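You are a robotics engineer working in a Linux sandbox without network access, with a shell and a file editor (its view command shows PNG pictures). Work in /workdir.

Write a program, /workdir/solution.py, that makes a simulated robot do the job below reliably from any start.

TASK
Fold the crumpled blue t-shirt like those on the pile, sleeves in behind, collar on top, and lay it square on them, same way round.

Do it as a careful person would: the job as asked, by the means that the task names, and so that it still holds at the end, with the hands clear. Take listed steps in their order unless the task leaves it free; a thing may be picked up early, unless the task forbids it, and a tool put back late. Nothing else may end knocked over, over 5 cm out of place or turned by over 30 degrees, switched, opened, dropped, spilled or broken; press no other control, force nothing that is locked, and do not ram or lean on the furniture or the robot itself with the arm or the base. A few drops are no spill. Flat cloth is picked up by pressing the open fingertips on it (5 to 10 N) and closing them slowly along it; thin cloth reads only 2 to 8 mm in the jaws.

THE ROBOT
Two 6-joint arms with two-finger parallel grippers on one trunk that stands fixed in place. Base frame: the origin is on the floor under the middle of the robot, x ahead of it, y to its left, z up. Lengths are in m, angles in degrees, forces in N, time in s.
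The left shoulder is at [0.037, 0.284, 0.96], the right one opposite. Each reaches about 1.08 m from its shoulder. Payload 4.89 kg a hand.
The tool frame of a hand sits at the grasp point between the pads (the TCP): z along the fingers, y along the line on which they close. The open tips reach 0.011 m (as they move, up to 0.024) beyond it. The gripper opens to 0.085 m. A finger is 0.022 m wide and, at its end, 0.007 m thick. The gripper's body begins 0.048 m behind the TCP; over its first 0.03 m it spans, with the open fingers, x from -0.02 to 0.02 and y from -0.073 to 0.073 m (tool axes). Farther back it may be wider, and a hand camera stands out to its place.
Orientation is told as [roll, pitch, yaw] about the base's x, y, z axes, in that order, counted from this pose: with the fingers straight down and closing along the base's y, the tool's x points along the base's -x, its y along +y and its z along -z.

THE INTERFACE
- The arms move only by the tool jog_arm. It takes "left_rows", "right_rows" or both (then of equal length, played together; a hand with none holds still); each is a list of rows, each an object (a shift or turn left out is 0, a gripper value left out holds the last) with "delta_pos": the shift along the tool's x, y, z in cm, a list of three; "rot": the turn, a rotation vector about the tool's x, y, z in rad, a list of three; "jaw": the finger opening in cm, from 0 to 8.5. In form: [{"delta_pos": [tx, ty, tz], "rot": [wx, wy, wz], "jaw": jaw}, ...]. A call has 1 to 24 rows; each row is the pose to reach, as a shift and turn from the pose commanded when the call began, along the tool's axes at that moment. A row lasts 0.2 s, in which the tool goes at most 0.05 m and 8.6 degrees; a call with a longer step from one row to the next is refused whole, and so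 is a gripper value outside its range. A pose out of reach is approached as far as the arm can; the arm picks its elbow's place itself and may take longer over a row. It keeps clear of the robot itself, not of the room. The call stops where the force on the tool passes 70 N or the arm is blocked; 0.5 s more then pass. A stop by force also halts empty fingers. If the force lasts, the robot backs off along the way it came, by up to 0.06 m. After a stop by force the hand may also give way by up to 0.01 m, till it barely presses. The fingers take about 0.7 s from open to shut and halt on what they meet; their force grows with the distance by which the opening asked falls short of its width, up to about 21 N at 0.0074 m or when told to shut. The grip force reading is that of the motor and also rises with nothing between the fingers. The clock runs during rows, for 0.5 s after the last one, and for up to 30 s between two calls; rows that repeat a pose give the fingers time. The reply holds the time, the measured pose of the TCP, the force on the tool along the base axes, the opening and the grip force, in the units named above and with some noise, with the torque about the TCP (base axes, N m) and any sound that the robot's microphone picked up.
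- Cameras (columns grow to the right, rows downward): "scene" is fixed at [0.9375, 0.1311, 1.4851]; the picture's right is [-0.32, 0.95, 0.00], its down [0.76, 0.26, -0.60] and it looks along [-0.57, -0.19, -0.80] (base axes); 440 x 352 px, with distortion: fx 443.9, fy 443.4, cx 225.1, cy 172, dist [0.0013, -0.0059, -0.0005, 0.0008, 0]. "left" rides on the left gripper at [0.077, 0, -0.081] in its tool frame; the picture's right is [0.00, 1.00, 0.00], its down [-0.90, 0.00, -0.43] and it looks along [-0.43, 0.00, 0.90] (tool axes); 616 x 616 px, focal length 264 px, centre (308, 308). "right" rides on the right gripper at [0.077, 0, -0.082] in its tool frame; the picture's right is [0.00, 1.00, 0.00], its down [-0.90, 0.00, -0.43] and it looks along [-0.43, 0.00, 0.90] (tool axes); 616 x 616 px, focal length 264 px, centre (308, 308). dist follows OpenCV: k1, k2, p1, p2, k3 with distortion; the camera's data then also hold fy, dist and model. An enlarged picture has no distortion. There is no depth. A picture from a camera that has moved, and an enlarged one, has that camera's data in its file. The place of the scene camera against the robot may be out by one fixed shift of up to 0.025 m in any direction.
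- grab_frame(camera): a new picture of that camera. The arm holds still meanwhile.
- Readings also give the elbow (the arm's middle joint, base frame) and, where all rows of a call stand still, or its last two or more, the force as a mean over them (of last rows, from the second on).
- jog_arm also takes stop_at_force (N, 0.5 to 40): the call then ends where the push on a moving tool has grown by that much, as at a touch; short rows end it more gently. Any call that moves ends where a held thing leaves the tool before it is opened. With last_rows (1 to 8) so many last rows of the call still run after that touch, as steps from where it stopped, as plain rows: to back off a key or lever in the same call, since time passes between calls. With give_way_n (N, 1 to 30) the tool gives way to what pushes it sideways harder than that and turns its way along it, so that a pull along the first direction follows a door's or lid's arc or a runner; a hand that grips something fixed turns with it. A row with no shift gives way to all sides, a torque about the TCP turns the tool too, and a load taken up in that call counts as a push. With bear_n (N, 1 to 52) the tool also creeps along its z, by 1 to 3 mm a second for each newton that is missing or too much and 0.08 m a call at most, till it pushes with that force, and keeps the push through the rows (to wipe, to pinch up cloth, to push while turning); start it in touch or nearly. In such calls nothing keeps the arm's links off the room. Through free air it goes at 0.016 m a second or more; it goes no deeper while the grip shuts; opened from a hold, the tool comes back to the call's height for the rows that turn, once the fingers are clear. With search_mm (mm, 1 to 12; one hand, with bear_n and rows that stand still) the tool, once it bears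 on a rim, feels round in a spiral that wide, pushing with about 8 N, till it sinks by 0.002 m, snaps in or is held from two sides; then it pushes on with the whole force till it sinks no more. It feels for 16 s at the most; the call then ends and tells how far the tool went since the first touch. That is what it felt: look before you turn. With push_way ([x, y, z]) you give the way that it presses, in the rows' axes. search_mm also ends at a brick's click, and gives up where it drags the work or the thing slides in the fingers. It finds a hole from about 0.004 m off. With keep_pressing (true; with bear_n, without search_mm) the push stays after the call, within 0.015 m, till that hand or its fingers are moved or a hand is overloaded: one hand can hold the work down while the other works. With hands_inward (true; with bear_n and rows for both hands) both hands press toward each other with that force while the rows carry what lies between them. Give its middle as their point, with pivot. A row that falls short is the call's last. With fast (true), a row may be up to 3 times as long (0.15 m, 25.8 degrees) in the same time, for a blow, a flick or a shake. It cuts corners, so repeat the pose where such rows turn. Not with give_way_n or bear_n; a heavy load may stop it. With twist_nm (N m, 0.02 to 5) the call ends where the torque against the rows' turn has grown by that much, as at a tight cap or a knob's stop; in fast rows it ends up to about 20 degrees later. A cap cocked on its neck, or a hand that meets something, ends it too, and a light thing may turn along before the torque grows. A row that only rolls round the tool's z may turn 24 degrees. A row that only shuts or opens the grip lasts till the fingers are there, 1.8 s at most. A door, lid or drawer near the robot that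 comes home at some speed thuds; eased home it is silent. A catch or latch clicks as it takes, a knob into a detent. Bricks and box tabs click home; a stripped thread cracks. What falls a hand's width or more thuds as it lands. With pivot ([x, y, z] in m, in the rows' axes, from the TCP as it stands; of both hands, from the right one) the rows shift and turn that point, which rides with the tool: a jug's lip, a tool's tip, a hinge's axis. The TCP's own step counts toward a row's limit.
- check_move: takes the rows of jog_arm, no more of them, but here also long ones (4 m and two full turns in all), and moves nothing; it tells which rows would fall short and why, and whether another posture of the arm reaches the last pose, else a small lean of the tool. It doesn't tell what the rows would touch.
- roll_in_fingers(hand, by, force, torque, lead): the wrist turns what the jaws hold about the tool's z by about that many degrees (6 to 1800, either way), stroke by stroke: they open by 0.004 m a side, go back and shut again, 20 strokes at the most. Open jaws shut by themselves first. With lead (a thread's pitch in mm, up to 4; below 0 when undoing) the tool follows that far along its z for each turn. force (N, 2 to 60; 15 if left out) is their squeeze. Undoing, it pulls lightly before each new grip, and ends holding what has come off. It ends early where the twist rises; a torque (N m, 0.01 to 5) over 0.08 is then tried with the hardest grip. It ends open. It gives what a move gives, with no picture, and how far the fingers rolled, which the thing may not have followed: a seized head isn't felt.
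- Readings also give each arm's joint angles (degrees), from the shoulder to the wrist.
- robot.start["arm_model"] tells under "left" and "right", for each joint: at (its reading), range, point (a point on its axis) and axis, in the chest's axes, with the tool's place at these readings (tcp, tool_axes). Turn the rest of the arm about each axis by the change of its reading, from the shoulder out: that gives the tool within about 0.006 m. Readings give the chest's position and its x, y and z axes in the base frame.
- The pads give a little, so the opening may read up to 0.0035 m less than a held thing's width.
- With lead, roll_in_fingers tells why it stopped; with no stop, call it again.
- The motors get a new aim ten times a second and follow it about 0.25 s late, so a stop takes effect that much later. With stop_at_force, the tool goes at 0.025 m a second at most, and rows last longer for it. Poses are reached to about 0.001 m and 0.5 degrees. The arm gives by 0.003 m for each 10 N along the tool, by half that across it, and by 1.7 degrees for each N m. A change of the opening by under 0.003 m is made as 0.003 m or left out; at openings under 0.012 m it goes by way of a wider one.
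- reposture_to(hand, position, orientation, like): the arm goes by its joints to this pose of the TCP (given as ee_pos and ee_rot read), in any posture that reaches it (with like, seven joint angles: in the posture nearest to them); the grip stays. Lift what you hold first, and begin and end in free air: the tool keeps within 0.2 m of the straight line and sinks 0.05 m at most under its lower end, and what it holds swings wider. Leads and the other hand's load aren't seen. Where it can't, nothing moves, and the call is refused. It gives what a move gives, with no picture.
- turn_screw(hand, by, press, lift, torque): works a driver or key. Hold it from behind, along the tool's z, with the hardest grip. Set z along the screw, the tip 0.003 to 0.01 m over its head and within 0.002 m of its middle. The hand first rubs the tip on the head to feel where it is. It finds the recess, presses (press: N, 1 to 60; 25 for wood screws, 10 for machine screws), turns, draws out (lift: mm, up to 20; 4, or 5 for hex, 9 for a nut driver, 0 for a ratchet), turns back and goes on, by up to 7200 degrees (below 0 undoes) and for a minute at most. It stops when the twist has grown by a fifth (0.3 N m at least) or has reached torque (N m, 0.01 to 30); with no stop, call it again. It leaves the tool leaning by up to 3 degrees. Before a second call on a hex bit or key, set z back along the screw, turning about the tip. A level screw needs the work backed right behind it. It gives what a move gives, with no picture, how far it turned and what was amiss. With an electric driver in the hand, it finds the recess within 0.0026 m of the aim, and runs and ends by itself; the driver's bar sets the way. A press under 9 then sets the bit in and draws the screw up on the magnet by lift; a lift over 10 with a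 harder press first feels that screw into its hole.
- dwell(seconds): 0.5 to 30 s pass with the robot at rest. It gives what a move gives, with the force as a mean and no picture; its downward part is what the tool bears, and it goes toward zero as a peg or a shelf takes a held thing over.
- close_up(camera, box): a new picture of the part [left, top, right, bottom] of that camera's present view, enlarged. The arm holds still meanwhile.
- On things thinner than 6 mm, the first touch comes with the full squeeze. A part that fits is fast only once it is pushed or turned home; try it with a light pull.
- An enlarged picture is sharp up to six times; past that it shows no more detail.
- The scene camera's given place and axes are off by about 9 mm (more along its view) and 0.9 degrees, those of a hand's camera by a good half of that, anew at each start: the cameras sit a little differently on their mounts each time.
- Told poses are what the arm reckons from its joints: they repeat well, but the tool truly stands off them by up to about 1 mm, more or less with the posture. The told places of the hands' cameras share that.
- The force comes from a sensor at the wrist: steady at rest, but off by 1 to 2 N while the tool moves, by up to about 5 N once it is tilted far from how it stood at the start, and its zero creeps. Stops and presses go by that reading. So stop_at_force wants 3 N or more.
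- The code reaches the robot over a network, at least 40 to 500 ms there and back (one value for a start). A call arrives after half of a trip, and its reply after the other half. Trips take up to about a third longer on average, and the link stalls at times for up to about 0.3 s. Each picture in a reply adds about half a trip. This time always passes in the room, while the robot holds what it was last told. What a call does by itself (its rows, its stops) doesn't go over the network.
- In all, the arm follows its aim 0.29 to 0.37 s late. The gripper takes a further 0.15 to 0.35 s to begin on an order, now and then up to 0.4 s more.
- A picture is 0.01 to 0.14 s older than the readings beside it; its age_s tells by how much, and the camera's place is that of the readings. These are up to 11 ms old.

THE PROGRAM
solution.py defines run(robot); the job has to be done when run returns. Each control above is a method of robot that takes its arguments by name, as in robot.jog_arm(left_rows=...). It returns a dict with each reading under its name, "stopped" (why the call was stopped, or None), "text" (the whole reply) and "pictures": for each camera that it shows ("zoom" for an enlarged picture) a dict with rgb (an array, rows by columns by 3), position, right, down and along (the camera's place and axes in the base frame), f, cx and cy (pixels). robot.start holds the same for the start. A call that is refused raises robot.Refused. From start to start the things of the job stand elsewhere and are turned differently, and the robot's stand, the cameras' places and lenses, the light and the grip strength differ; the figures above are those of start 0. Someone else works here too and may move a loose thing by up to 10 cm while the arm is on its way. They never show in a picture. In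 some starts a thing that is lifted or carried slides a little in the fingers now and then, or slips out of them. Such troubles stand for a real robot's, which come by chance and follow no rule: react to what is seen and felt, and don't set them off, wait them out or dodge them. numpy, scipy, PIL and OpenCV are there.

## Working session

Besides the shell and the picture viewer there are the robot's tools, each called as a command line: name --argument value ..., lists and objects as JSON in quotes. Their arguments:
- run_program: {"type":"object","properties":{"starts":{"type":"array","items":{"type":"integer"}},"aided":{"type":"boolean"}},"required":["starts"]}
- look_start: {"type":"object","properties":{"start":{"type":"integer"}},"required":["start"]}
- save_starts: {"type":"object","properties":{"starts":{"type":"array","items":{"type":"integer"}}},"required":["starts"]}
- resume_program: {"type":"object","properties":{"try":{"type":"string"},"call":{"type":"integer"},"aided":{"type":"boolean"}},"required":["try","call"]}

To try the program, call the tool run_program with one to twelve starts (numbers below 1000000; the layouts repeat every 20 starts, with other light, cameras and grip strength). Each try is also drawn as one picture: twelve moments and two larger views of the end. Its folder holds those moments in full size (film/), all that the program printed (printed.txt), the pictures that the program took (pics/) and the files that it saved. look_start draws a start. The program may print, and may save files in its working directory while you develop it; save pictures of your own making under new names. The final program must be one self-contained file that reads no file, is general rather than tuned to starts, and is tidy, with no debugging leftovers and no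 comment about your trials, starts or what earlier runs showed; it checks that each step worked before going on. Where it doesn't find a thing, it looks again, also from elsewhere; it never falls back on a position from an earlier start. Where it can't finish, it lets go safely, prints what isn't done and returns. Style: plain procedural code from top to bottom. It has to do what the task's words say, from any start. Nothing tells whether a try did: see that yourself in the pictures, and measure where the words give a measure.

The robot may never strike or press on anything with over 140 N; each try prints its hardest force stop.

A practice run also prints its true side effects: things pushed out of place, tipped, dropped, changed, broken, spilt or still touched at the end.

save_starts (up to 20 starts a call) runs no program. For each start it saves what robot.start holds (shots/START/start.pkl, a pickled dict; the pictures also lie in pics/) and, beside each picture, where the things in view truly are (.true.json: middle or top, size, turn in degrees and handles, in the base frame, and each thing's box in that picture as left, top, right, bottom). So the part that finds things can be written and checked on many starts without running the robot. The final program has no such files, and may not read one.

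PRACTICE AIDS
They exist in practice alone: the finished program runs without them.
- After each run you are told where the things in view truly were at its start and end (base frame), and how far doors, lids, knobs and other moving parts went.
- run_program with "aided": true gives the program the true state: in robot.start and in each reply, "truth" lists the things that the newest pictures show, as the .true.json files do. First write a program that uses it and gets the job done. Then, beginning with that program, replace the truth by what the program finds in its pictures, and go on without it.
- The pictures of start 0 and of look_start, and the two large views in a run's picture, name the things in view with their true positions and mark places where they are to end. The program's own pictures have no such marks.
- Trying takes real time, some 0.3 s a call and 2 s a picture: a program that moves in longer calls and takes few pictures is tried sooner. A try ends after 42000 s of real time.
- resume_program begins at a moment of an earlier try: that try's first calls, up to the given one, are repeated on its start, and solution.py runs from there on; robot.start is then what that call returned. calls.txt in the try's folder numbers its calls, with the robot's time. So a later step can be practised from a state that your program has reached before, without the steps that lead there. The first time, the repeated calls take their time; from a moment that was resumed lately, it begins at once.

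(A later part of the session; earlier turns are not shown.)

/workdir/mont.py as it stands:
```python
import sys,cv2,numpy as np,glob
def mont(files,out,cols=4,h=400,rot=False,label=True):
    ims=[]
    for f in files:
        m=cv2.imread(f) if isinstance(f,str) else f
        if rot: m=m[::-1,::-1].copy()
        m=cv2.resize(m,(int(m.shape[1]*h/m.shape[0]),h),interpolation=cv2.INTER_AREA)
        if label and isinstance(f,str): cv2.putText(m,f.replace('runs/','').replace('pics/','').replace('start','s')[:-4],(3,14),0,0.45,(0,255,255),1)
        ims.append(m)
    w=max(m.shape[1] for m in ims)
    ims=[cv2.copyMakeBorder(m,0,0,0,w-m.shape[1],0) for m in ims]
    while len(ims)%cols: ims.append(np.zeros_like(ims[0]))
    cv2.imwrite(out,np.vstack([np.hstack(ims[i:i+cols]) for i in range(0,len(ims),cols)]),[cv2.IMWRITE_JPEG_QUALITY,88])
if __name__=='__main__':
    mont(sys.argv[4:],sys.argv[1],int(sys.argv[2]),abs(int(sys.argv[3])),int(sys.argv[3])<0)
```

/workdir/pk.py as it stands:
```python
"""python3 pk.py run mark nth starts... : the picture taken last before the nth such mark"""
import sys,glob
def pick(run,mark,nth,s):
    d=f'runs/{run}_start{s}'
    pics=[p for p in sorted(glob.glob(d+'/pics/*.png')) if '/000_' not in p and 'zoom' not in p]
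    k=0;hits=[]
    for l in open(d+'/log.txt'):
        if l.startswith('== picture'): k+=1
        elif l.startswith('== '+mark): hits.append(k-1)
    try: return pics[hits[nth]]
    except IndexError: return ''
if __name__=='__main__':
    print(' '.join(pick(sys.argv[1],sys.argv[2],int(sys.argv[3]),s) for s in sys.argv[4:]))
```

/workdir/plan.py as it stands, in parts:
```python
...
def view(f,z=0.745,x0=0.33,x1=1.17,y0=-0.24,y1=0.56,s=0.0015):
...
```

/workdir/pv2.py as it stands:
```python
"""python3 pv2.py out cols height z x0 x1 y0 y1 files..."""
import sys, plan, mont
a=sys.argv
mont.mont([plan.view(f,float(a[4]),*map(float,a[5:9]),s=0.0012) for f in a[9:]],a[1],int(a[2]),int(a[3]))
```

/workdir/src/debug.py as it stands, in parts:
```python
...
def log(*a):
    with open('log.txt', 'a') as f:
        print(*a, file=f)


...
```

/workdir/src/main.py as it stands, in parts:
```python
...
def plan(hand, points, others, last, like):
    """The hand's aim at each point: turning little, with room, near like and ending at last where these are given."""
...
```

View /workdir/v/a.jpg

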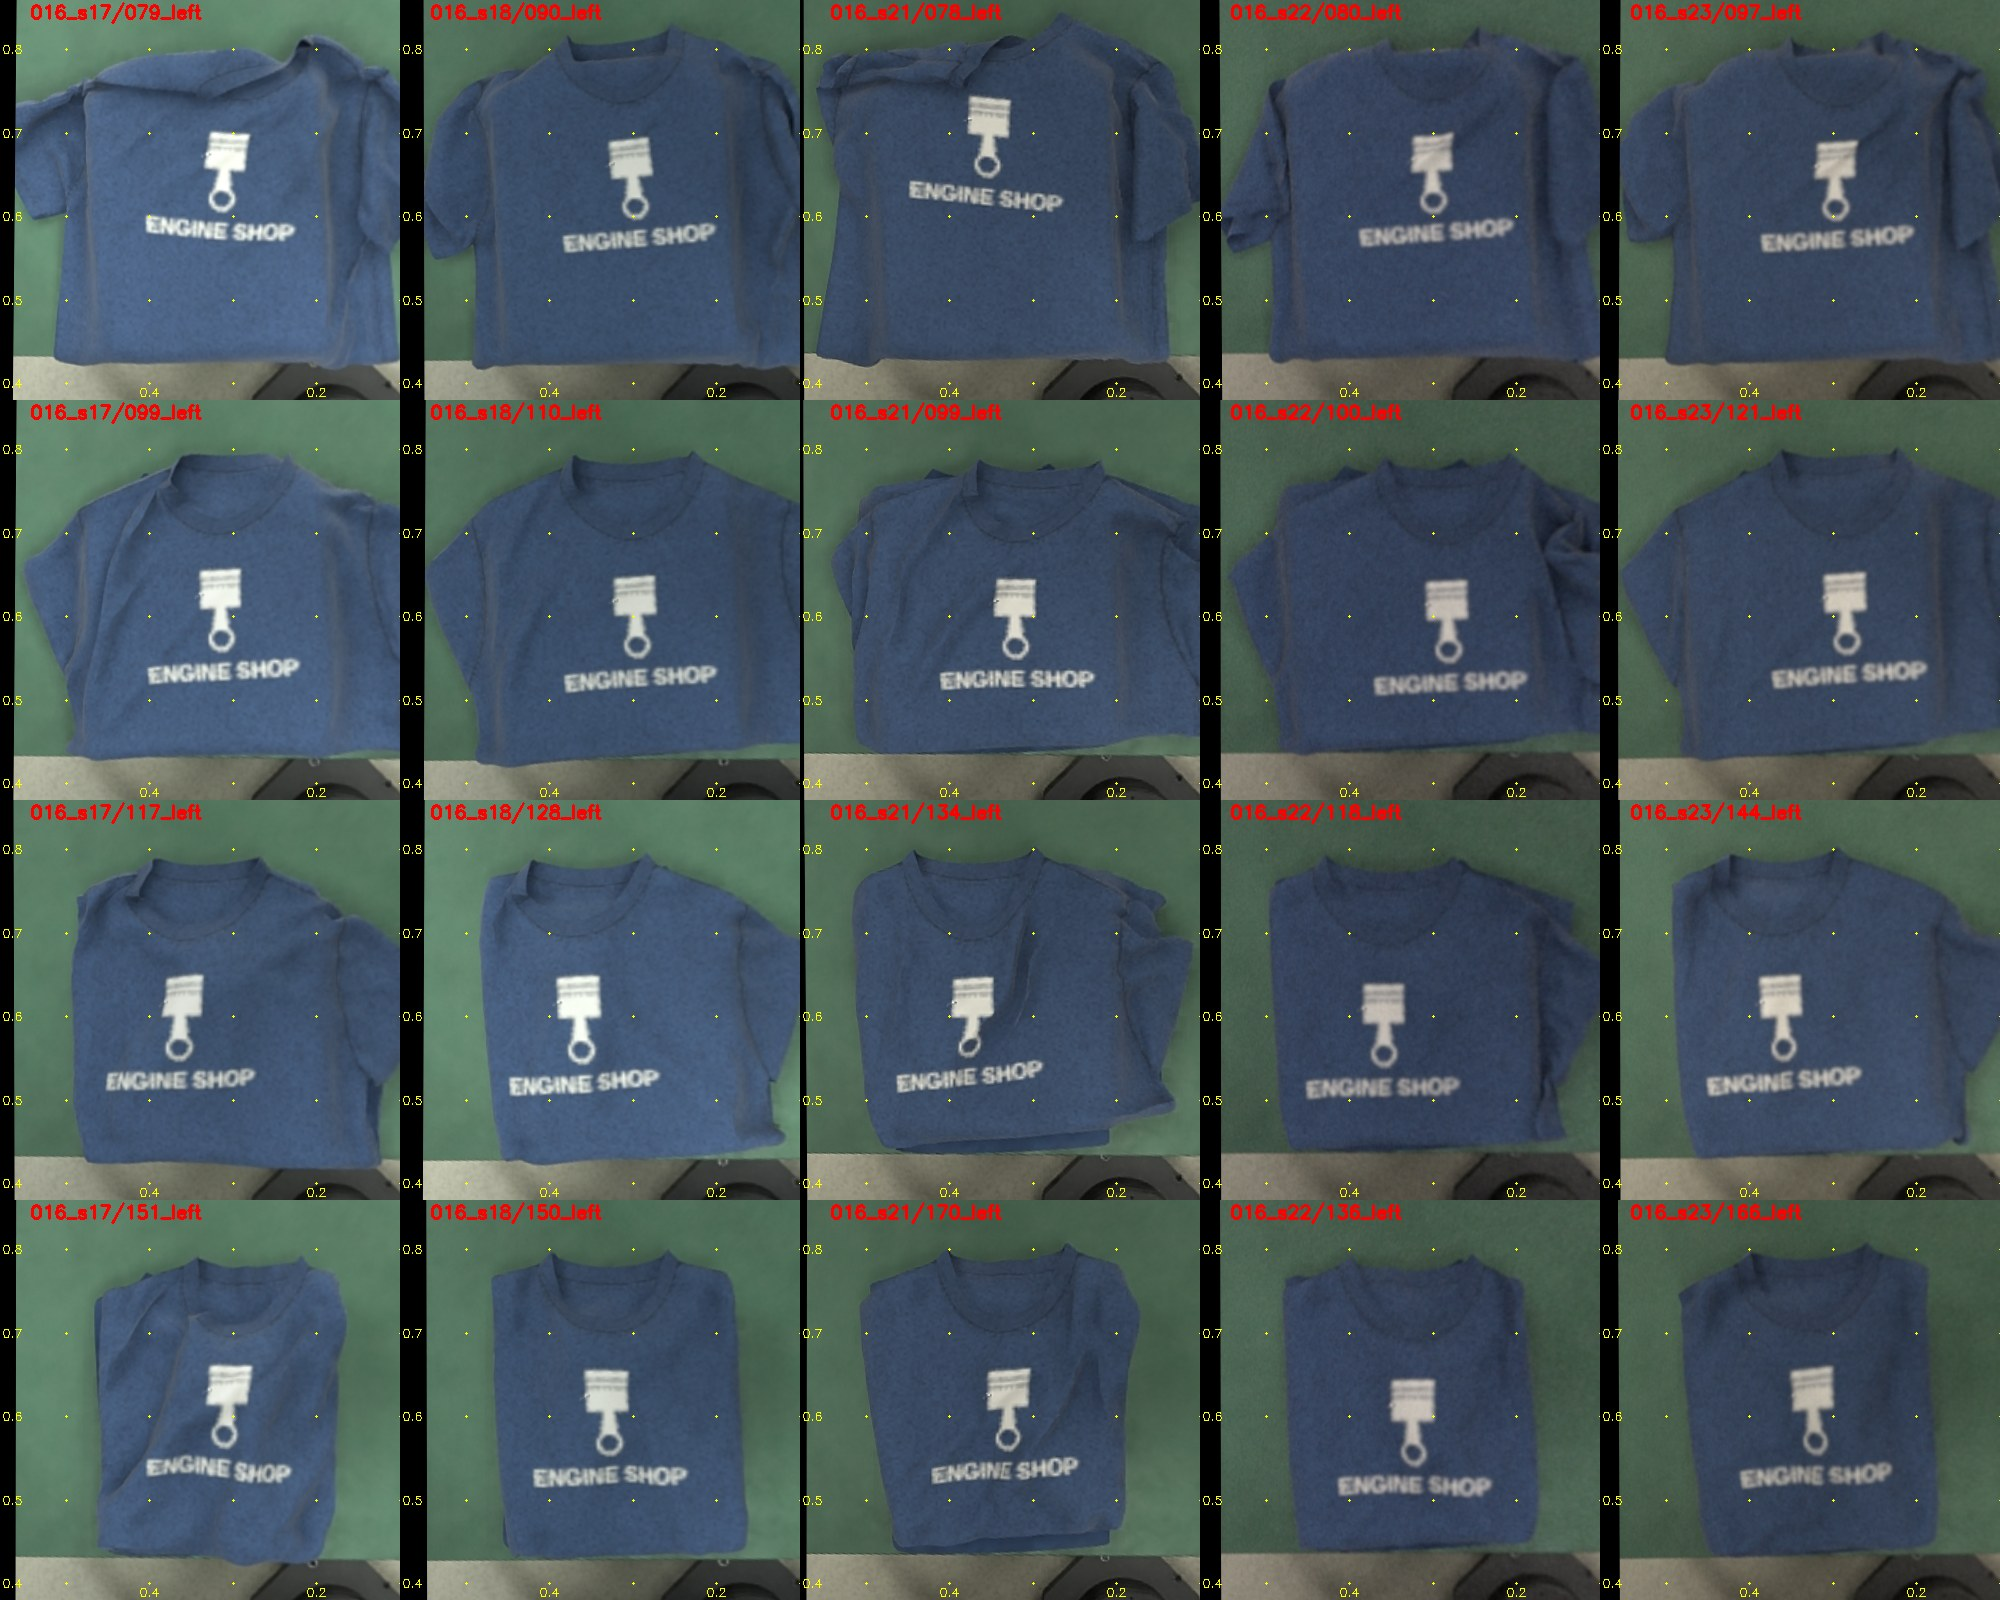

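```bash
cd /workdir && ls runs/016_start18/film; python3 mont.py v/a.jpg 3 560 $(for s in 18 22 23; do ls runs/016_start$s/film/* | tail -2 | head -1; done) $(for s in 18 22 23; do ls runs/016_start$s/film/* | tail -1; done); for s in 18 22 23; do grep -E "== (pile|push|stack)" runs/016_start$s/log.txt | cut -c1-100| tr '\n' ';'; echo; done; grep -B3 -A8 "passed its l" runs/016_start17/log.txt | cut -c1-230
```

```text
00_0s.png
01_20s.png
02_40s.png
03_73s.png
04_92s.png
05_114s.png
06_137s.png
07_168s.png
08_199s.png
09_253s.png
10_300s.png
11_350s.png
== pile [(([0.691, 0.548]), (1.0), (0.0036))];== pile [(([0.69 , 0.548]), (1.1), (0.0038))];== push 1 -0.217 0.7 [271.   0.] 0.028;== pile [(([0.7  , 0.329]), (3.5), (0.0038))];== push 0 -0.088 -1.4 [364.   0.] 0.028;== pile [(([0.608, 0.324]), (2.9), (0.0037))];== stack [0.615 0.319] 2.9 [0.296 0.369];== push 0 0.086 -0.5 [ 3. 10.] 0.018;== stack [0.707 0.333] 5.7 [0.296 0.37 ];== push 1 0.216 -4.6 [276. -20.] 0.024;== stack [0.69  0.534] 4.1 [0.297 0.371];
== pile [(([0.705, 0.592]), (-1.7), (0.0035))];== pile [(([0.703, 0.593]), (-1.9), (0.0036))];== push 1 -0.266 3.0 [268.   0.] 0.028;== pile [(([0.705, 0.333]), (1.8), (0.0036))];== push 0 -0.093 0.2 [362.   0.] 0.028;== pile [(([0.615, 0.328]), (2.8), (0.0035))];== stack [0.619 0.328] 2.3 [0.298 0.352];== push 0 0.095 -1.1 [ 2. 10.] 0.017;== stack [0.727 0.336] 3.6 [0.298 0.354];== push 1 0.258 -5.3 [274. -20.] 0.024;== stack [0.726 0.596] -1.1 [0.297 0.353];== push 0 -0.023 -0.7 [359.   0.] 0.028;== stack [0.709 0.598] -2.5 [0.299 0.352];
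== pile [(([0.697, 0.574]), (2.7), (0.0036))];== pile [(([0.697, 0.576]), (2.7), (0.0036))];== push 1 -0.241 -0.5 [273.   0.] 0.028;== pile [(([0.71 , 0.337]), (4.2), (0.0035))];== push 0 -0.099 -2.2 [364.   0.] 0.028;== pile [(([0.612, 0.329]), (3.4), (0.0036))];== stack [0.62 0.33] 2.5 [0.297 0.365];== push 0 0.087 0.1 [ 2. 10.] 0.018;== stack [0.724 0.34 ] 4.5 [0.297 0.366];== push 1 0.237 -1.7 [274. -20.] 0.024;== stack [0.71 0.58] 3.4 [0.298 0.367];
     T [[0.399, 0.516, 0.55], [0.378, 0.088, 0.559], [0.656, 0.069, 0.741], [0.715, 0.599, 0.755]] n[0.768, 0.267, 0.795] open 0.56
#56 t=151.1 w=3886 l:[0.515, 0.5029, 0.7673] a(-90,0) F[-0.1, -0.4, 2.7] w3.2 g42.6 r:[0.4935, 0.1178, 0.7672] a(90,0) F[-1.0, -0.6, 2.8] w6.3 g3.4 
     T [[0.397, 0.516, 0.55], [0.376, 0.088, 0.56], [0.656, 0.069, 0.741], [0.715, 0.599, 0.755]] n[0.768, 0.267, 0.795] open 0.57
  !! stopped: stopped in row 1 (left hand): the force on the tool passed its limit at 78 N (the readings are from after the stop); the commanded pose is now the measured one
== grip ('left', 0.0032, 42.6, 2.7) ('right', 0.0063, 3.4, 2.8)
#57 t=152.2 w=3932 l:[0.515, 0.5028, 0.7669] a(-90,0) F[-0.5, -0.9, 4.9] w3.2 g42.8 r:[0.494, 0.1179, 0.7667] a(90,0) F[-0.6, -0.5, 2.7] w10.5 g0.3 
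     T [[0.397, 0.515, 0.551], [0.38, 0.085, 0.56], [0.656, 0.068, 0.741], [0.715, 0.599, 0.755]] n[0.768, 0.267, 0.795] open 0.56
#58 t=153.8 w=3995 l:[0.515, 0.5029, 0.7669] a(-90,0) F[-0.4, -1.0, 4.5] w3.2 g42.8 r:[0.4937, 0.118, 0.7665] a(90,0) F[-1.4, 0.0, 2.7] w3.6 g42.7 
     T [[0.398, 0.514, 0.551], [0.378, 0.089, 0.562], [0.656, 0.068, 0.741], [0.715, 0.599, 0.755]] n[0.768, 0.267, 0.795] open 0.56
== grip ('left', 0.0032, 42.8, 4.5) ('right', 0.0036, 42.7, 2.7)
#59 t=154.7 w=4031 l:[0.5146, 0.5026, 0.7795] a(-90,0) F[0.3, -0.2, 0.0] w3.2 g42.8 r:[0.4934, 0.1179, 0.7792] a(90,0) F[-1.4, -0.6, 0.4] w3.6 g42.8 
     T [[0.4, 0.515, 0.55], [0.377, 0.09, 0.562], [0.656, 0.068, 0.741], [0.715, 0.599, 0.755]] n[0.768, 0.267, 0.795] open 0.56
```

View /workdir/v/a.jpg

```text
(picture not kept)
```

```bash
cd /workdir && python3 pv2.py v/a.jpg 3 560 0.785 0.46 0.94 0.33 0.81 $(python3 pk.py 016 pile 1 18 22 23) $(python3 pk.py 016 stack -1 18 22 23); sed -n '/#52 /,/#56 /p' runs/016_start17/log.txt | grep -v "  T " | cut -c1-220; tail -3 runs/016_start18/log.txt | cut -c1-300; python3 - <<'E'
import json,glob
for s in (18,22,23):
    f=sorted(glob.glob(f'/workdir/runs/016_start{s}/pics/*'))[-3:]
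    print(f)
E
```

```text
#52 t=137.9 w=3330 l:[0.5129, 0.5004, 0.8134] a(-90,0) F[0.8, 0.6, 0.8] w55.2 g0.0 r:[0.4928, 0.1185, 0.8147] a(90,-0) F[-0.7, -0.2, 1.2] w55.6 g0.1 
#53 t=141.5 w=3383 l:[0.5136, 0.5023, 0.7631] a(-90,0) F[-0.6, 0.3, 2.3] w55.6 g0.0 r:[0.4926, 0.1181, 0.8148] a(90,0) F[-0.4, -0.1, 1.1] w55.6 g0.2 
== pinch left [0.513 0.503] ((-90.0), (0.0)) z -0.0004
#54 t=145.2 w=3551 l:[0.5134, 0.5022, 0.7635] a(-90,0) F[-0.3, 0.3, 1.3] w55.2 g0.0 r:[0.4931, 0.1172, 0.7621] a(90,0) F[-1.7, -0.5, 3.1] w55.6 g0.2 
== pinch right [0.493 0.117] ((90.0), (0.0)) z -0.0014
#55 t=150.1 w=3824 l:[0.5142, 0.5019, 0.7665] a(-90,0) F[-2.6, -1.1, 10.8] w6.1 g1.4 r:[0.4936, 0.1178, 0.766] a(90,0) F[-1.3, 0.5, 14.8] w7.1 g6.7 
#56 t=151.1 w=3886 l:[0.515, 0.5029, 0.7673] a(-90,0) F[-0.1, -0.4, 2.7] w3.2 g42.6 r:[0.4935, 0.1178, 0.7672] a(90,0) F[-1.0, -0.6, 2.8] w6.3 g3.4 
     T [[0.801, 0.583, 0.781], [0.782, 0.525, 0.783], [0.72, 0.562, 0.808], [0.737, 0.523, 0.782]] n[0.858, 0.546, 0.781] open 0.3
== picture
== stack [0.69  0.534] 4.1 [0.297 0.371]
['/workdir/runs/016_start18/pics/157_left.png', '/workdir/runs/016_start18/pics/162_left.json', '/workdir/runs/016_start18/pics/162_left.png']
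['/workdir/runs/016_start22/pics/148_left.png', '/workdir/runs/016_start22/pics/153_left.json', '/workdir/runs/016_start22/pics/153_left.png']
['/workdir/runs/016_start23/pics/173_left.png', '/workdir/runs/016_start23/pics/178_left.json', '/workdir/runs/016_start23/pics/178_left.png']
```

View /workdir/v/a.jpg

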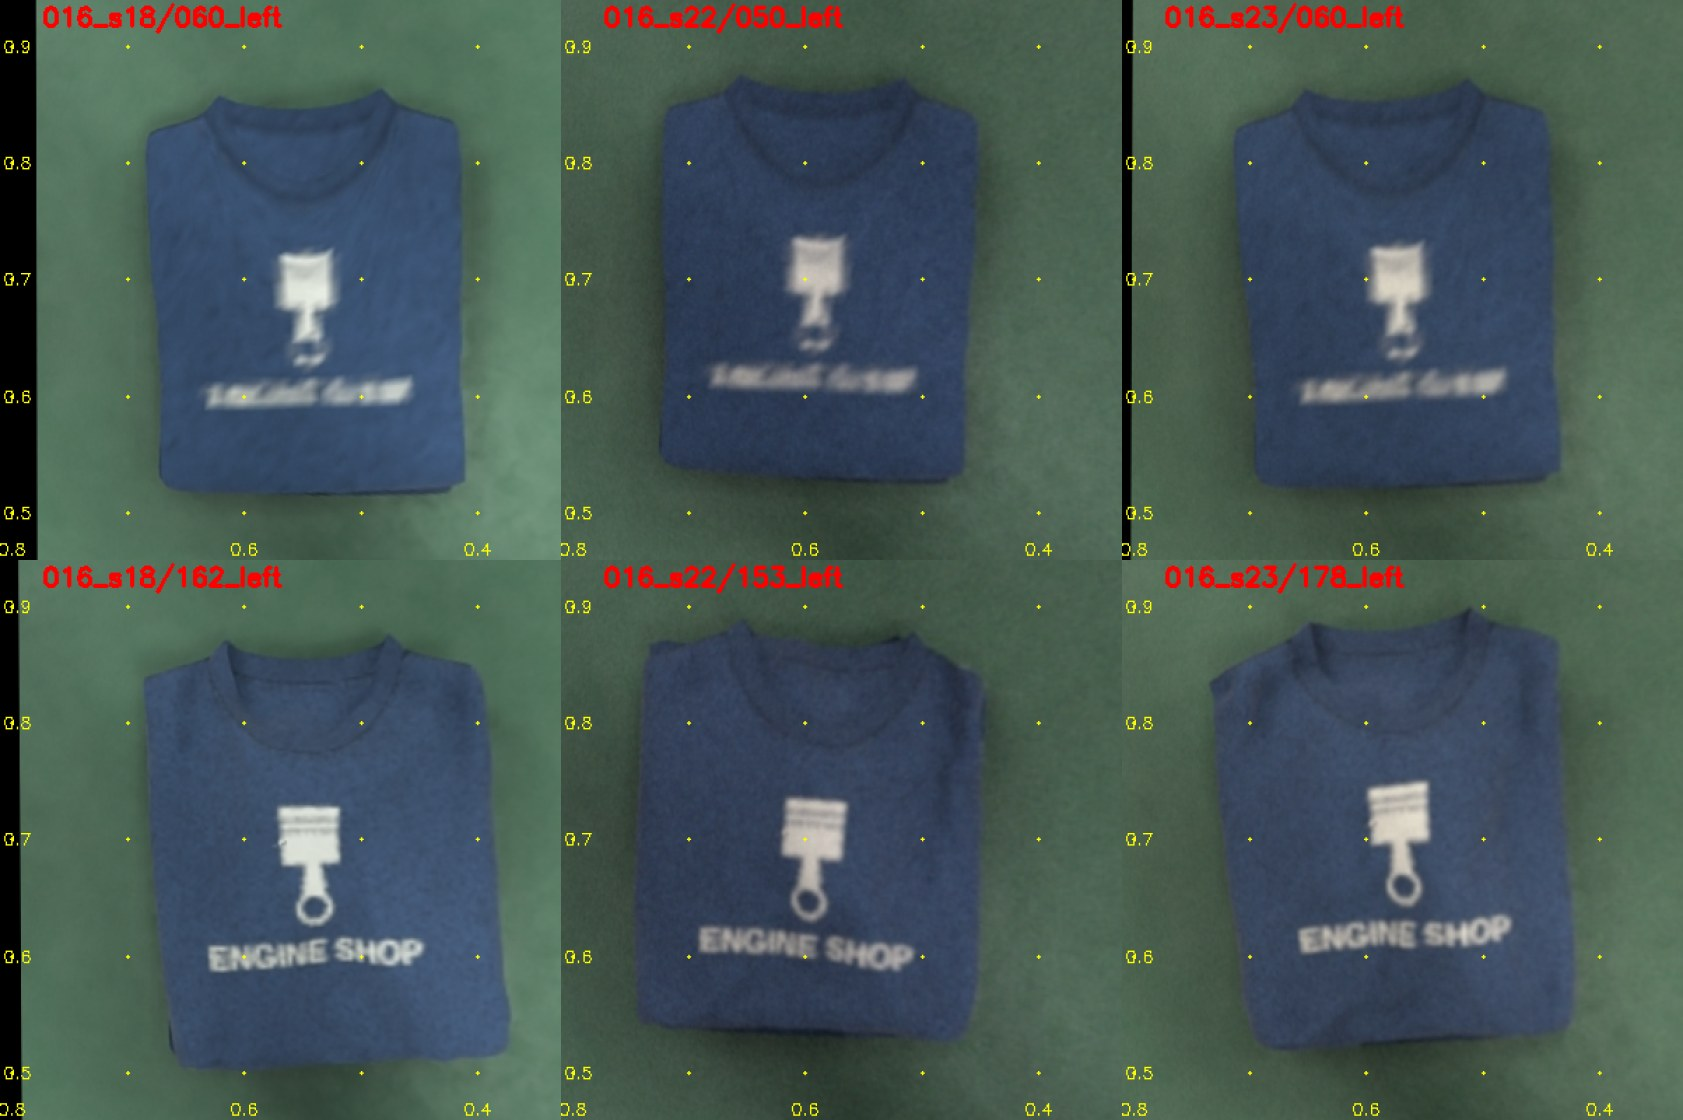

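```bash
cd /workdir && grep -h "passed its limit" runs/*/log.txt | sed -E 's/.*limit at ([0-9]+) N.*/\1/' | tr '\n' ' '; grep -l "passed its limit" runs/*/log.txt | tr '\n' ' '; cat > rounds.py <<'E'
import sys,glob,re,numpy as np,cv2,plan,mont
run=sys.argv[1]; ims=[]
for s in sys.argv[3:]:
    d=f'runs/{run}_start{s}'
    pics=[p for p in sorted(glob.glob(d+'/pics/*.png')) if '/000_' not in p]
    k=-1; span=''
    for l in open(d+'/log.txt'):
        if l.startswith('== picture'): k+=1
        m=re.match(r'\s+T (\[\[.*\]\]) n(\[.*\]) open',l)
        if m: T=np.array(eval(m.group(1)))
        if l.startswith('== span'): span=l[8:].strip()
        if l.startswith('== shoulder'):
            im=plan.view(pics[k],0.746,0.38,1.08,-0.2,0.5,s=0.0016)
            for i,p in enumerate(T): cv2.putText(im,str(i),(int((0.5-p[1])/0.0016)-5,int((1.08-p[0])/0.0016)+5),0,0.8,(0,255,255),2)
            cv2.putText(im,span,(10,45),0,0.6,(255,255,255),2); ims.append(im)
mont.mont(ims,'v/a.jpg',int(sys.argv[2]),330)
E
python3 rounds.py 016 6 13 16 20 15 14 19 12
```

```text
106 126 127 87 78 runs/010_start10/log.txt runs/010_start2/log.txt runs/010_start7/log.txt runs/014_start9/log.txt runs/016_start17/log.txt 
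```

View /workdir/v/a.jpg

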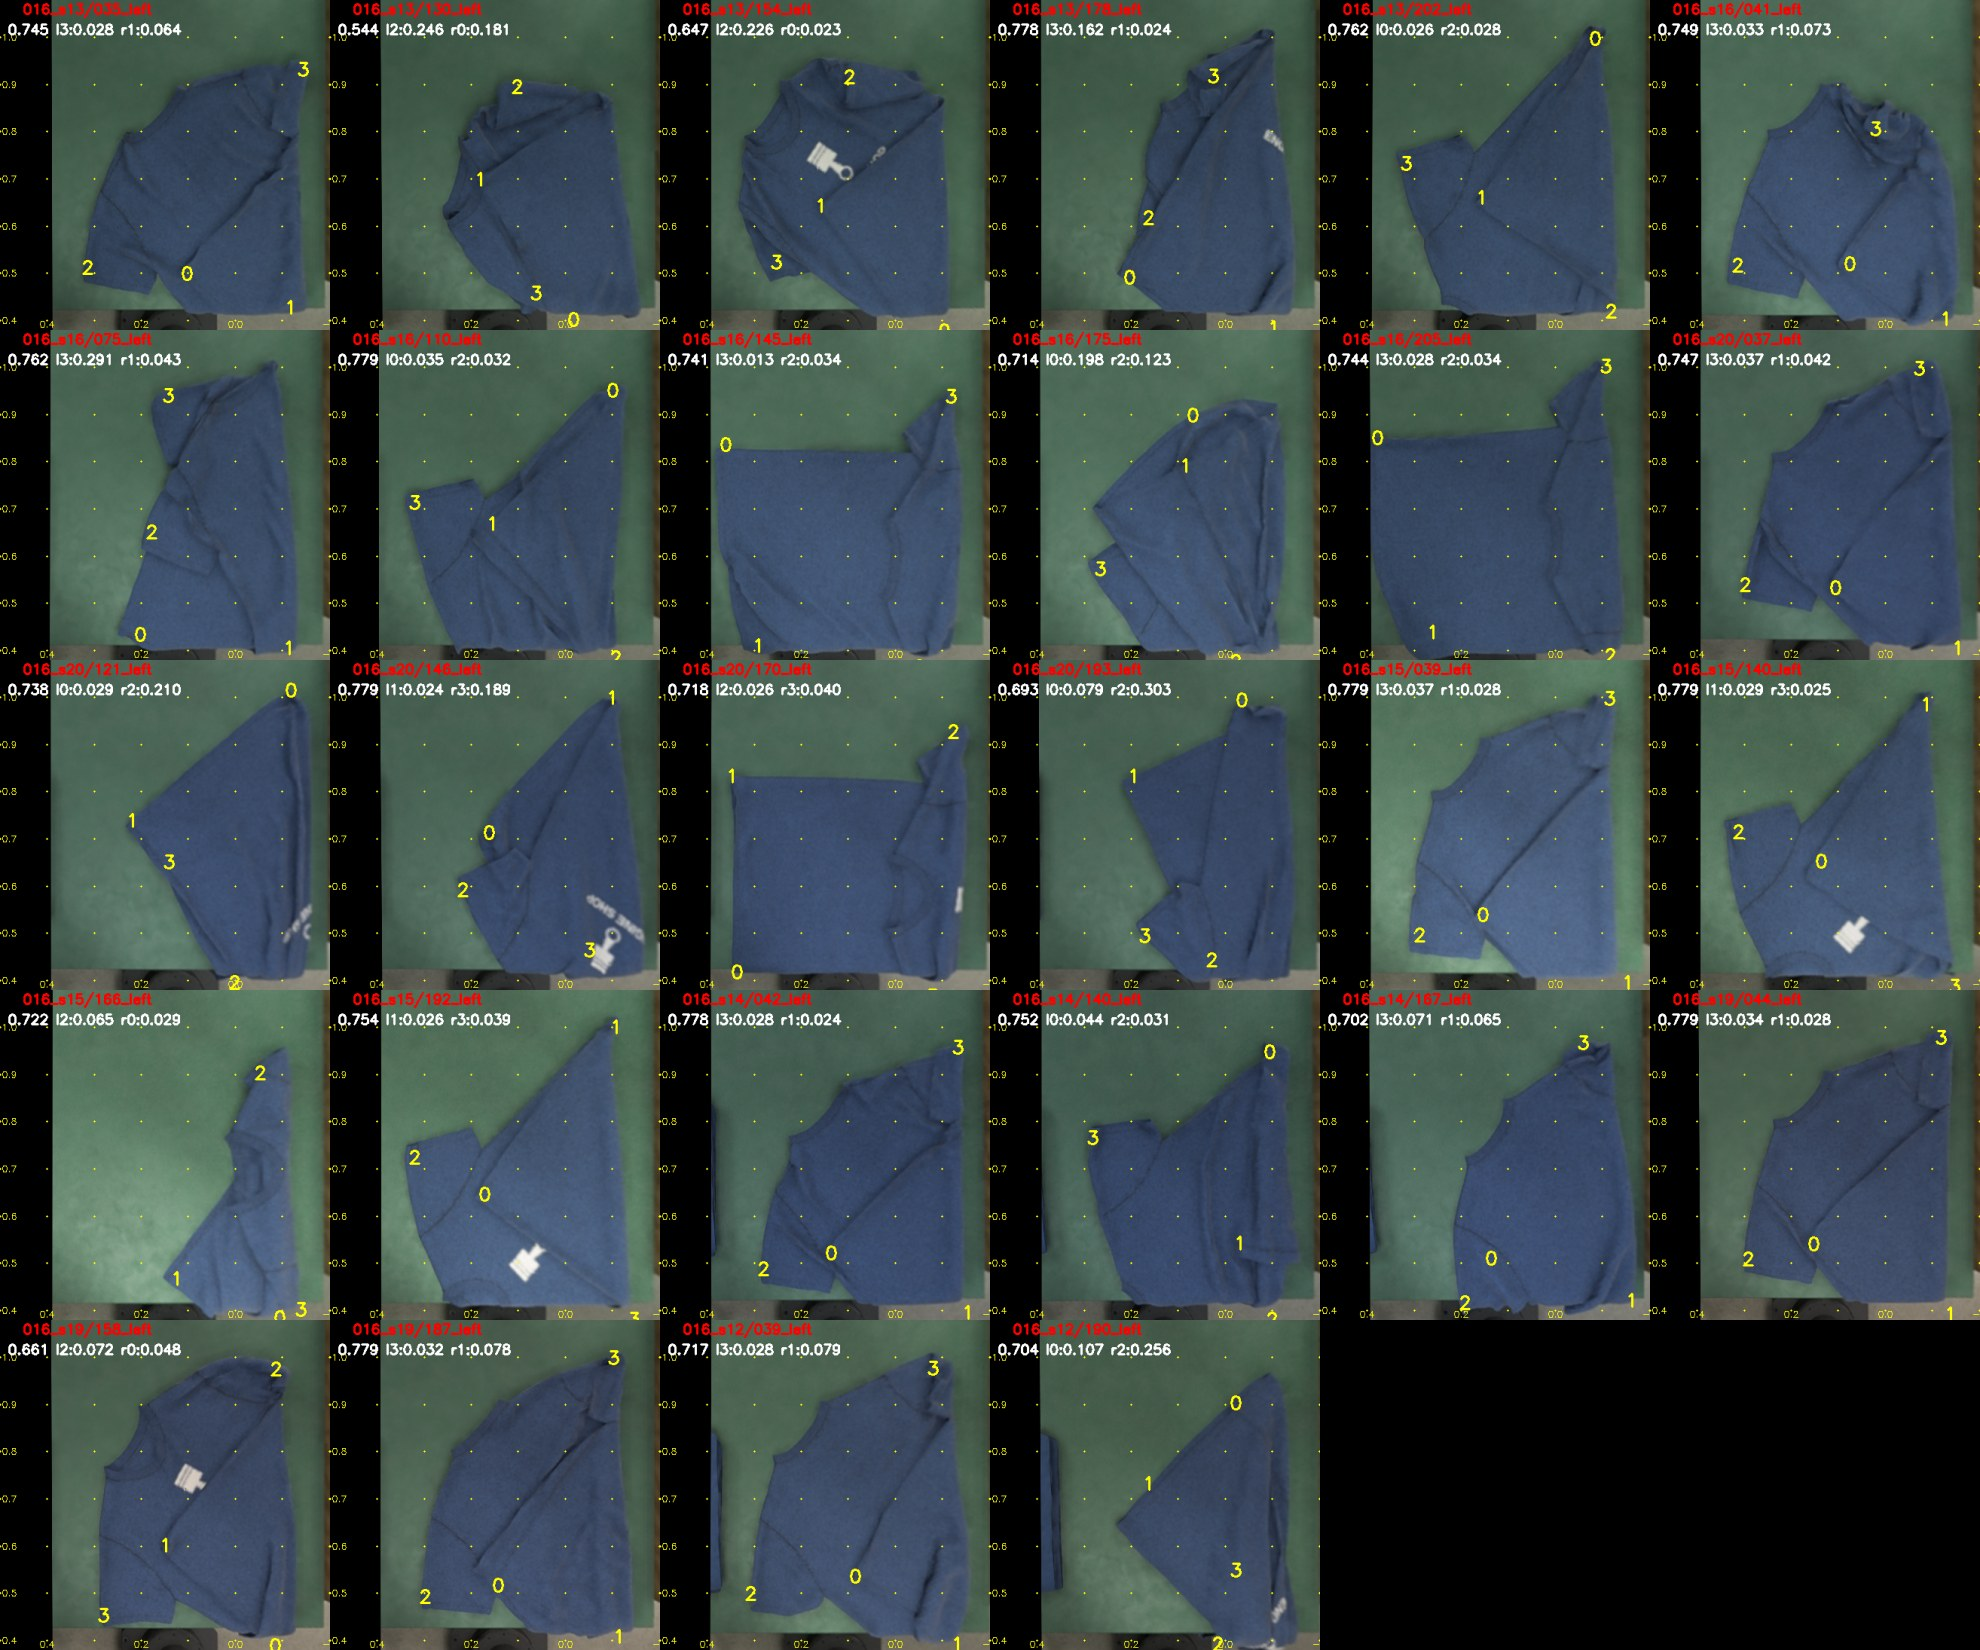

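```bash
cd /workdir && cat > tails.py <<'E'
import sys,glob,re,numpy as np,cv2,plan,mont
ims=[]
for a in sys.argv[2:]:
    run,s=a.split(':')
    d=f'runs/{run}_start{s}'
    pics=[p for p in sorted(glob.glob(d+'/pics/*.png')) if '/000_' not in p]
    k=-1; hang=None; im=None
    for l in open(d+'/log.txt'):
        m=re.match(r'#\d+ .* l:(\[[^\]]*\])',l)
        if m: L=eval(m.group(1))
        m=re.match(r'\s+T (\[\[.*\]\]) n(\[.*\]) open',l)
        if m:
            T=np.array(eval(m.group(1)))
            if L[2]>1.55: hang=T.copy(); hl=np.array(L)
        if l.startswith('== picture'):
            k+=1
            if 'right' in pics[k]:
                im=plan.view(pics[k],0.746,0.38,1.0,-0.15,0.45,s=0.0016)
                for i,p in enumerate(T): cv2.putText(im,str(i),(int((0.45-p[1])/0.0016)-5,int((1.0-p[0])/0.0016)+5),0,0.8,(0,255,255) if p[2]<0.78 else (0,0,255),2)
                if hang is not None: cv2.putText(im,' '.join('%.2f'%(hl[2]-z) for z in hang[:,2]),(10,70),0,0.6,(255,255,255),2)
        if l.startswith('== span') and im is not None:
            cv2.putText(im,l[8:].strip(),(10,45),0,0.6,(255,255,255),2)
            if re.search(r'l[23]:0\.0',l): ims.append(im)
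            im=None
mont.mont(ims,'v/a.jpg',int(sys.argv[1]),330)
E
python3 tails.py 6 016:13 016:16 016:20 016:15 016:14 016:19 016:12 016:17 016:18 016:21
```

```text
(no output)
```

View /workdir/v/a.jpg

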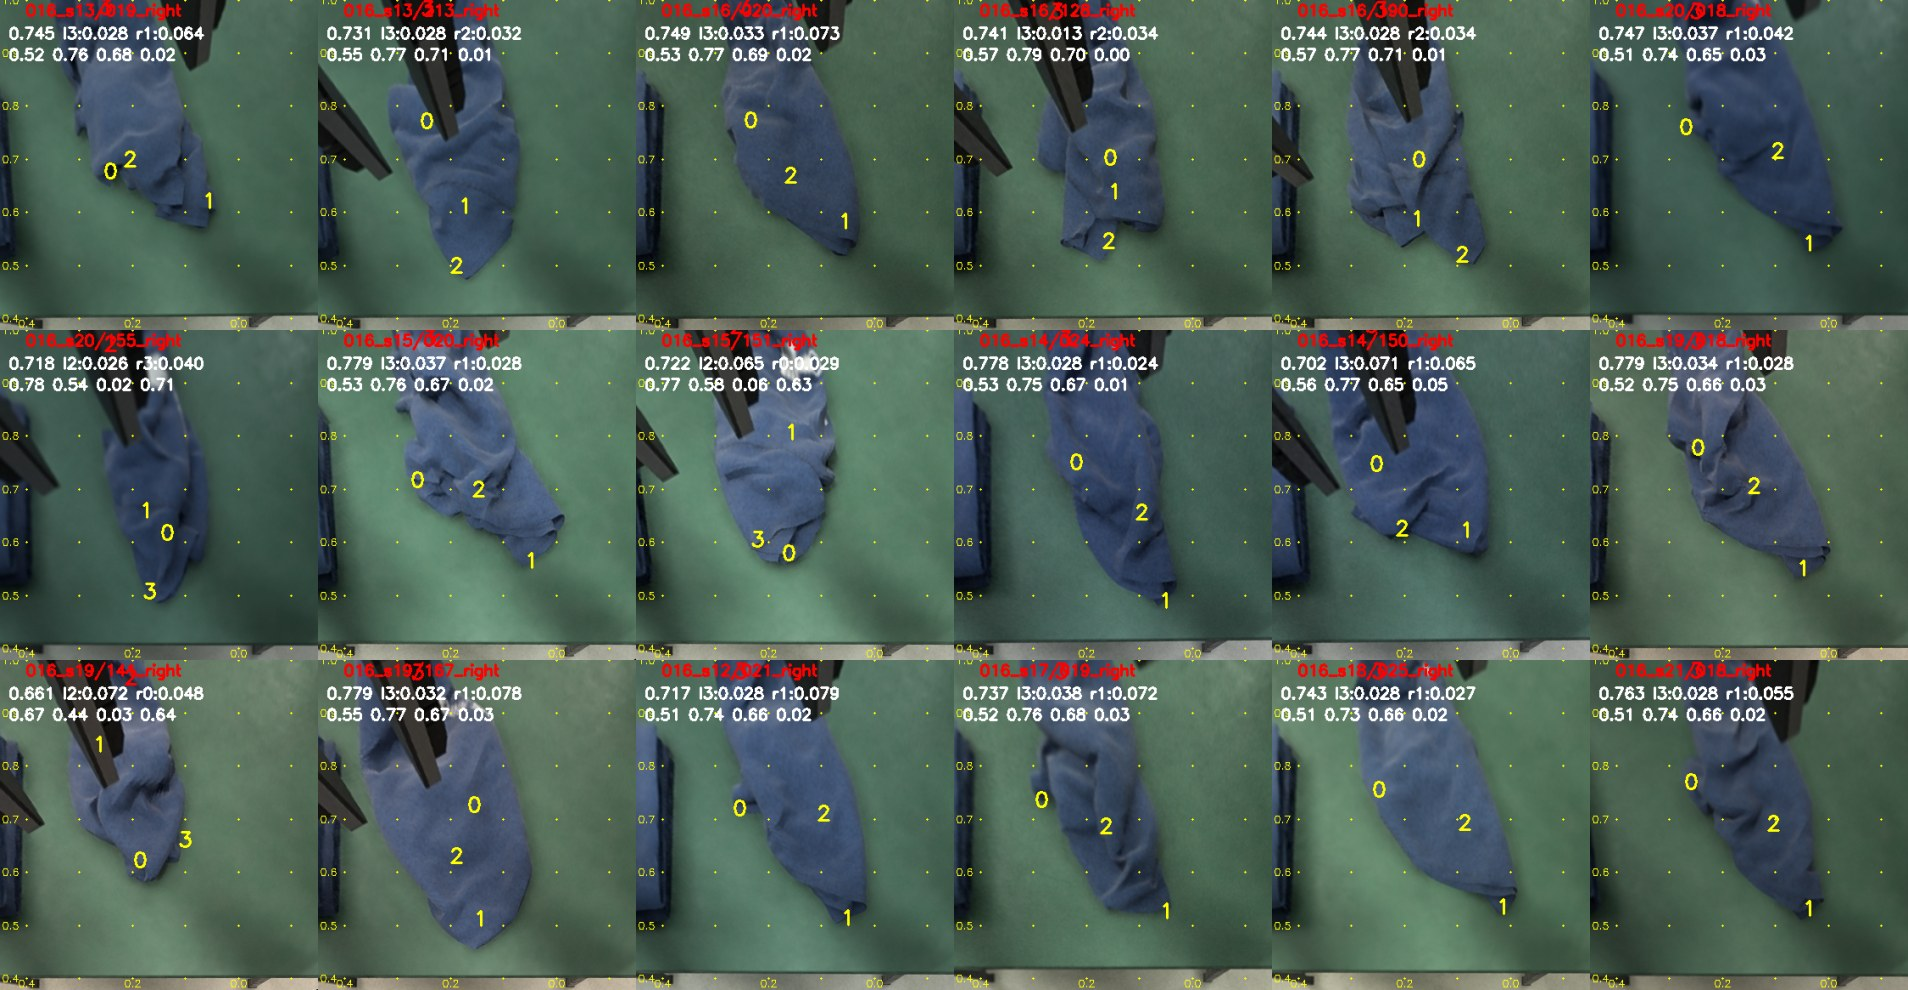

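```bash
cd /workdir && for f in runs/010_start10 runs/010_start2 runs/010_start7 runs/014_start9; do echo $f; grep -v "  T " $f/log.txt | grep -B4 -A1 "passed its limit" | cut -c1-210; done; grep -E "== (front|pile|shape)" runs/016_start12/log.txt | head -12 | cut -c1-120;  grep -h "== grip" runs/016_start*/log.txt | python3 -c "
import sys,re
v=[]
for l in sys.stdin:
    v+= [(float(a),float(b),float(c)) for a,b,c in re.findall(r\"', ([-\d.e]+), ([-\d.]+), ([-\d.]+)\)\",l)]
import numpy as np
v=np.array(v); print(len(v), np.percentile(v[:,2],[0,10,50,90,100]), (v[:,1]<17).sum())"
```

```text
runs/010_start10
== picture 44
== front [0.493 0.403] 3.0 {'width': (0.162), 'height': (0.13), 'skew': (0.007)} collar [ 0.019 -0.034] -0.6 0.016
#45 t=109.5 w=1504 l:[0.3959, 0.5842, 0.801] a(-90,1) F[0.3, 0.5, -0.7] w35.3 g0.2 r:[0.4059, 0.4137, 0.8024] a(90,10) F[-2.1, -2.0, 5.2] w35.6 g0.1 
  !! stops so far 1, the hardest at 106 N
  !! stopped: stopped in row 15 (right hand): the force on the tool passed its limit at 106 N (the readings are from after the stop); the commanded pose is now the measured one
#46 t=112.2 w=1523 l:[0.396, 0.5889, 0.7628] a(-90,0) F[-0.1, 0.1, 0.7] w35.3 g0.1 r:[0.4063, 0.4136, 0.8025] a(90,10) F[-0.7, -0.4, 0.3] w38.5 g0.0 
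runs/010_start2
== picture 45
== front [0.496 0.402] 2.5 {'width': (0.158), 'height': (0.13), 'skew': (0.007)} collar [ 0.014 -0.031] 5.7 0.0116
#46 t=120.4 w=1505 l:[0.3999, 0.5821, 0.8026] a(-90,1) F[-0.1, 0.4, 0.1] w35.6 g0.2 r:[0.4082, 0.4142, 0.8034] a(90,11) F[-1.1, -1.0, 0.0] w34.8 g0.1 
  !! stops so far 1, the hardest at 126 N
  !! stopped: stopped in row 14 (right hand): the force on the tool passed its limit at 126 N (the readings are from after the stop); the commanded pose is now the measured one
#47 t=123.4 w=1511 l:[0.4, 0.5886, 0.7634] a(-90,0) F[-0.6, -0.1, 1.2] w35.6 g0.1 r:[0.4088, 0.4149, 0.8027] a(90,11) F[-0.7, -1.0, 0.2] w34.8 g0.2 
runs/010_start7
== picture 45
== front [0.491 0.4  ] 3.5 {'width': (0.16), 'height': (0.126), 'skew': (0.006)} collar [ 0.005 -0.023] 4.3 0.0124
#46 t=118.7 w=1416 l:[0.3914, 0.5792, 0.7987] a(-90,1) F[0.5, -0.7, 0.5] w35.6 g0.0 r:[0.4041, 0.4104, 0.8023] a(90,11) F[-1.8, -2.8, 2.5] w34.7 g0.0 
  !! stops so far 1, the hardest at 127 N
  !! stopped: stopped in row 15 (right hand): the force on the tool passed its limit at 127 N (the readings are from after the stop); the commanded pose is now the measured one
#47 t=121.5 w=1435 l:[0.3926, 0.5845, 0.7631] a(-90,0) F[-0.1, 0.0, 1.2] w35.6 g0.0 r:[0.4046, 0.4104, 0.8027] a(90,11) F[-0.6, -1.3, -0.3] w34.7 g0.1 
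runs/014_start9
#108 t=305.2 w=6064 l:[0.4509, 0.2169, 0.7642] a(-80,10) F[0.6, -0.1, 1.3] w50.6 g0.1 r:[0.4809, 0.0041, 0.768] a(-80,20) F[-1.8, 0.2, 2.5] w50.6 g0.8 
== pinch right [ 0.482 -0.003] ((-80.0), (20.0)) z 0.0022
#109 t=310.2 w=6187 l:[0.452, 0.2178, 0.7667] a(-80,10) F[0.3, -0.6, 1.3] w5.8 g0.2 r:[0.4807, 0.0056, 0.7706] a(-80,20) F[-1.7, 0.1, 2.2] w6.7 g3.2 
  !! stops so far 1, the hardest at 87 N
  !! stopped: stopped in row 6 (left hand): the force on the tool passed its limit at 87 N (the readings are from after the stop); the commanded pose is now the measured one
#110 t=316.2 w=6324 l:[0.4519, 0.2177, 0.7665] a(-80,10) F[0.2, -0.7, 1.8] w3.2 g29.2 r:[0.4806, 0.0055, 0.7706] a(-80,20) F[-1.2, 0.3, 2.5] w6.7 g2.7 
== pile [(([0.688, 0.514]), (2.1), (0.0039))]
== pile [(([0.686, 0.512]), (2.1), (0.0041))]
== pile [(([0.697, 0.329]), (3.3), (0.004))]
== pile [(([0.603, 0.324]), (2.5), (0.0043))]
== front [-0.013 -0.017] -2.5 0.178 0.117
== shape ([[194, -191], [88, 301], [-196, 211], [-202, -244]], 0.808)
== front [-0.091 -0.028] 0.5 0.182 0.12
== shape ([[105, -274], [57, 248], [-171, 198], [-180, -265]], 0.798)
== front [-0.09   0.026] -2.0 0.178 0.122
== shape ([[99, -228], [156, 152], [-163, 141], [-182, -212]], 0.814)
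== pile [(([0.602, 0.323]), (3.1), (0.0041))]
== pile [(([0.694, 0.332]), (4.5), (0.0041))]
259 [-1.    0.88  4.7  16.26 31.  ] 105
```

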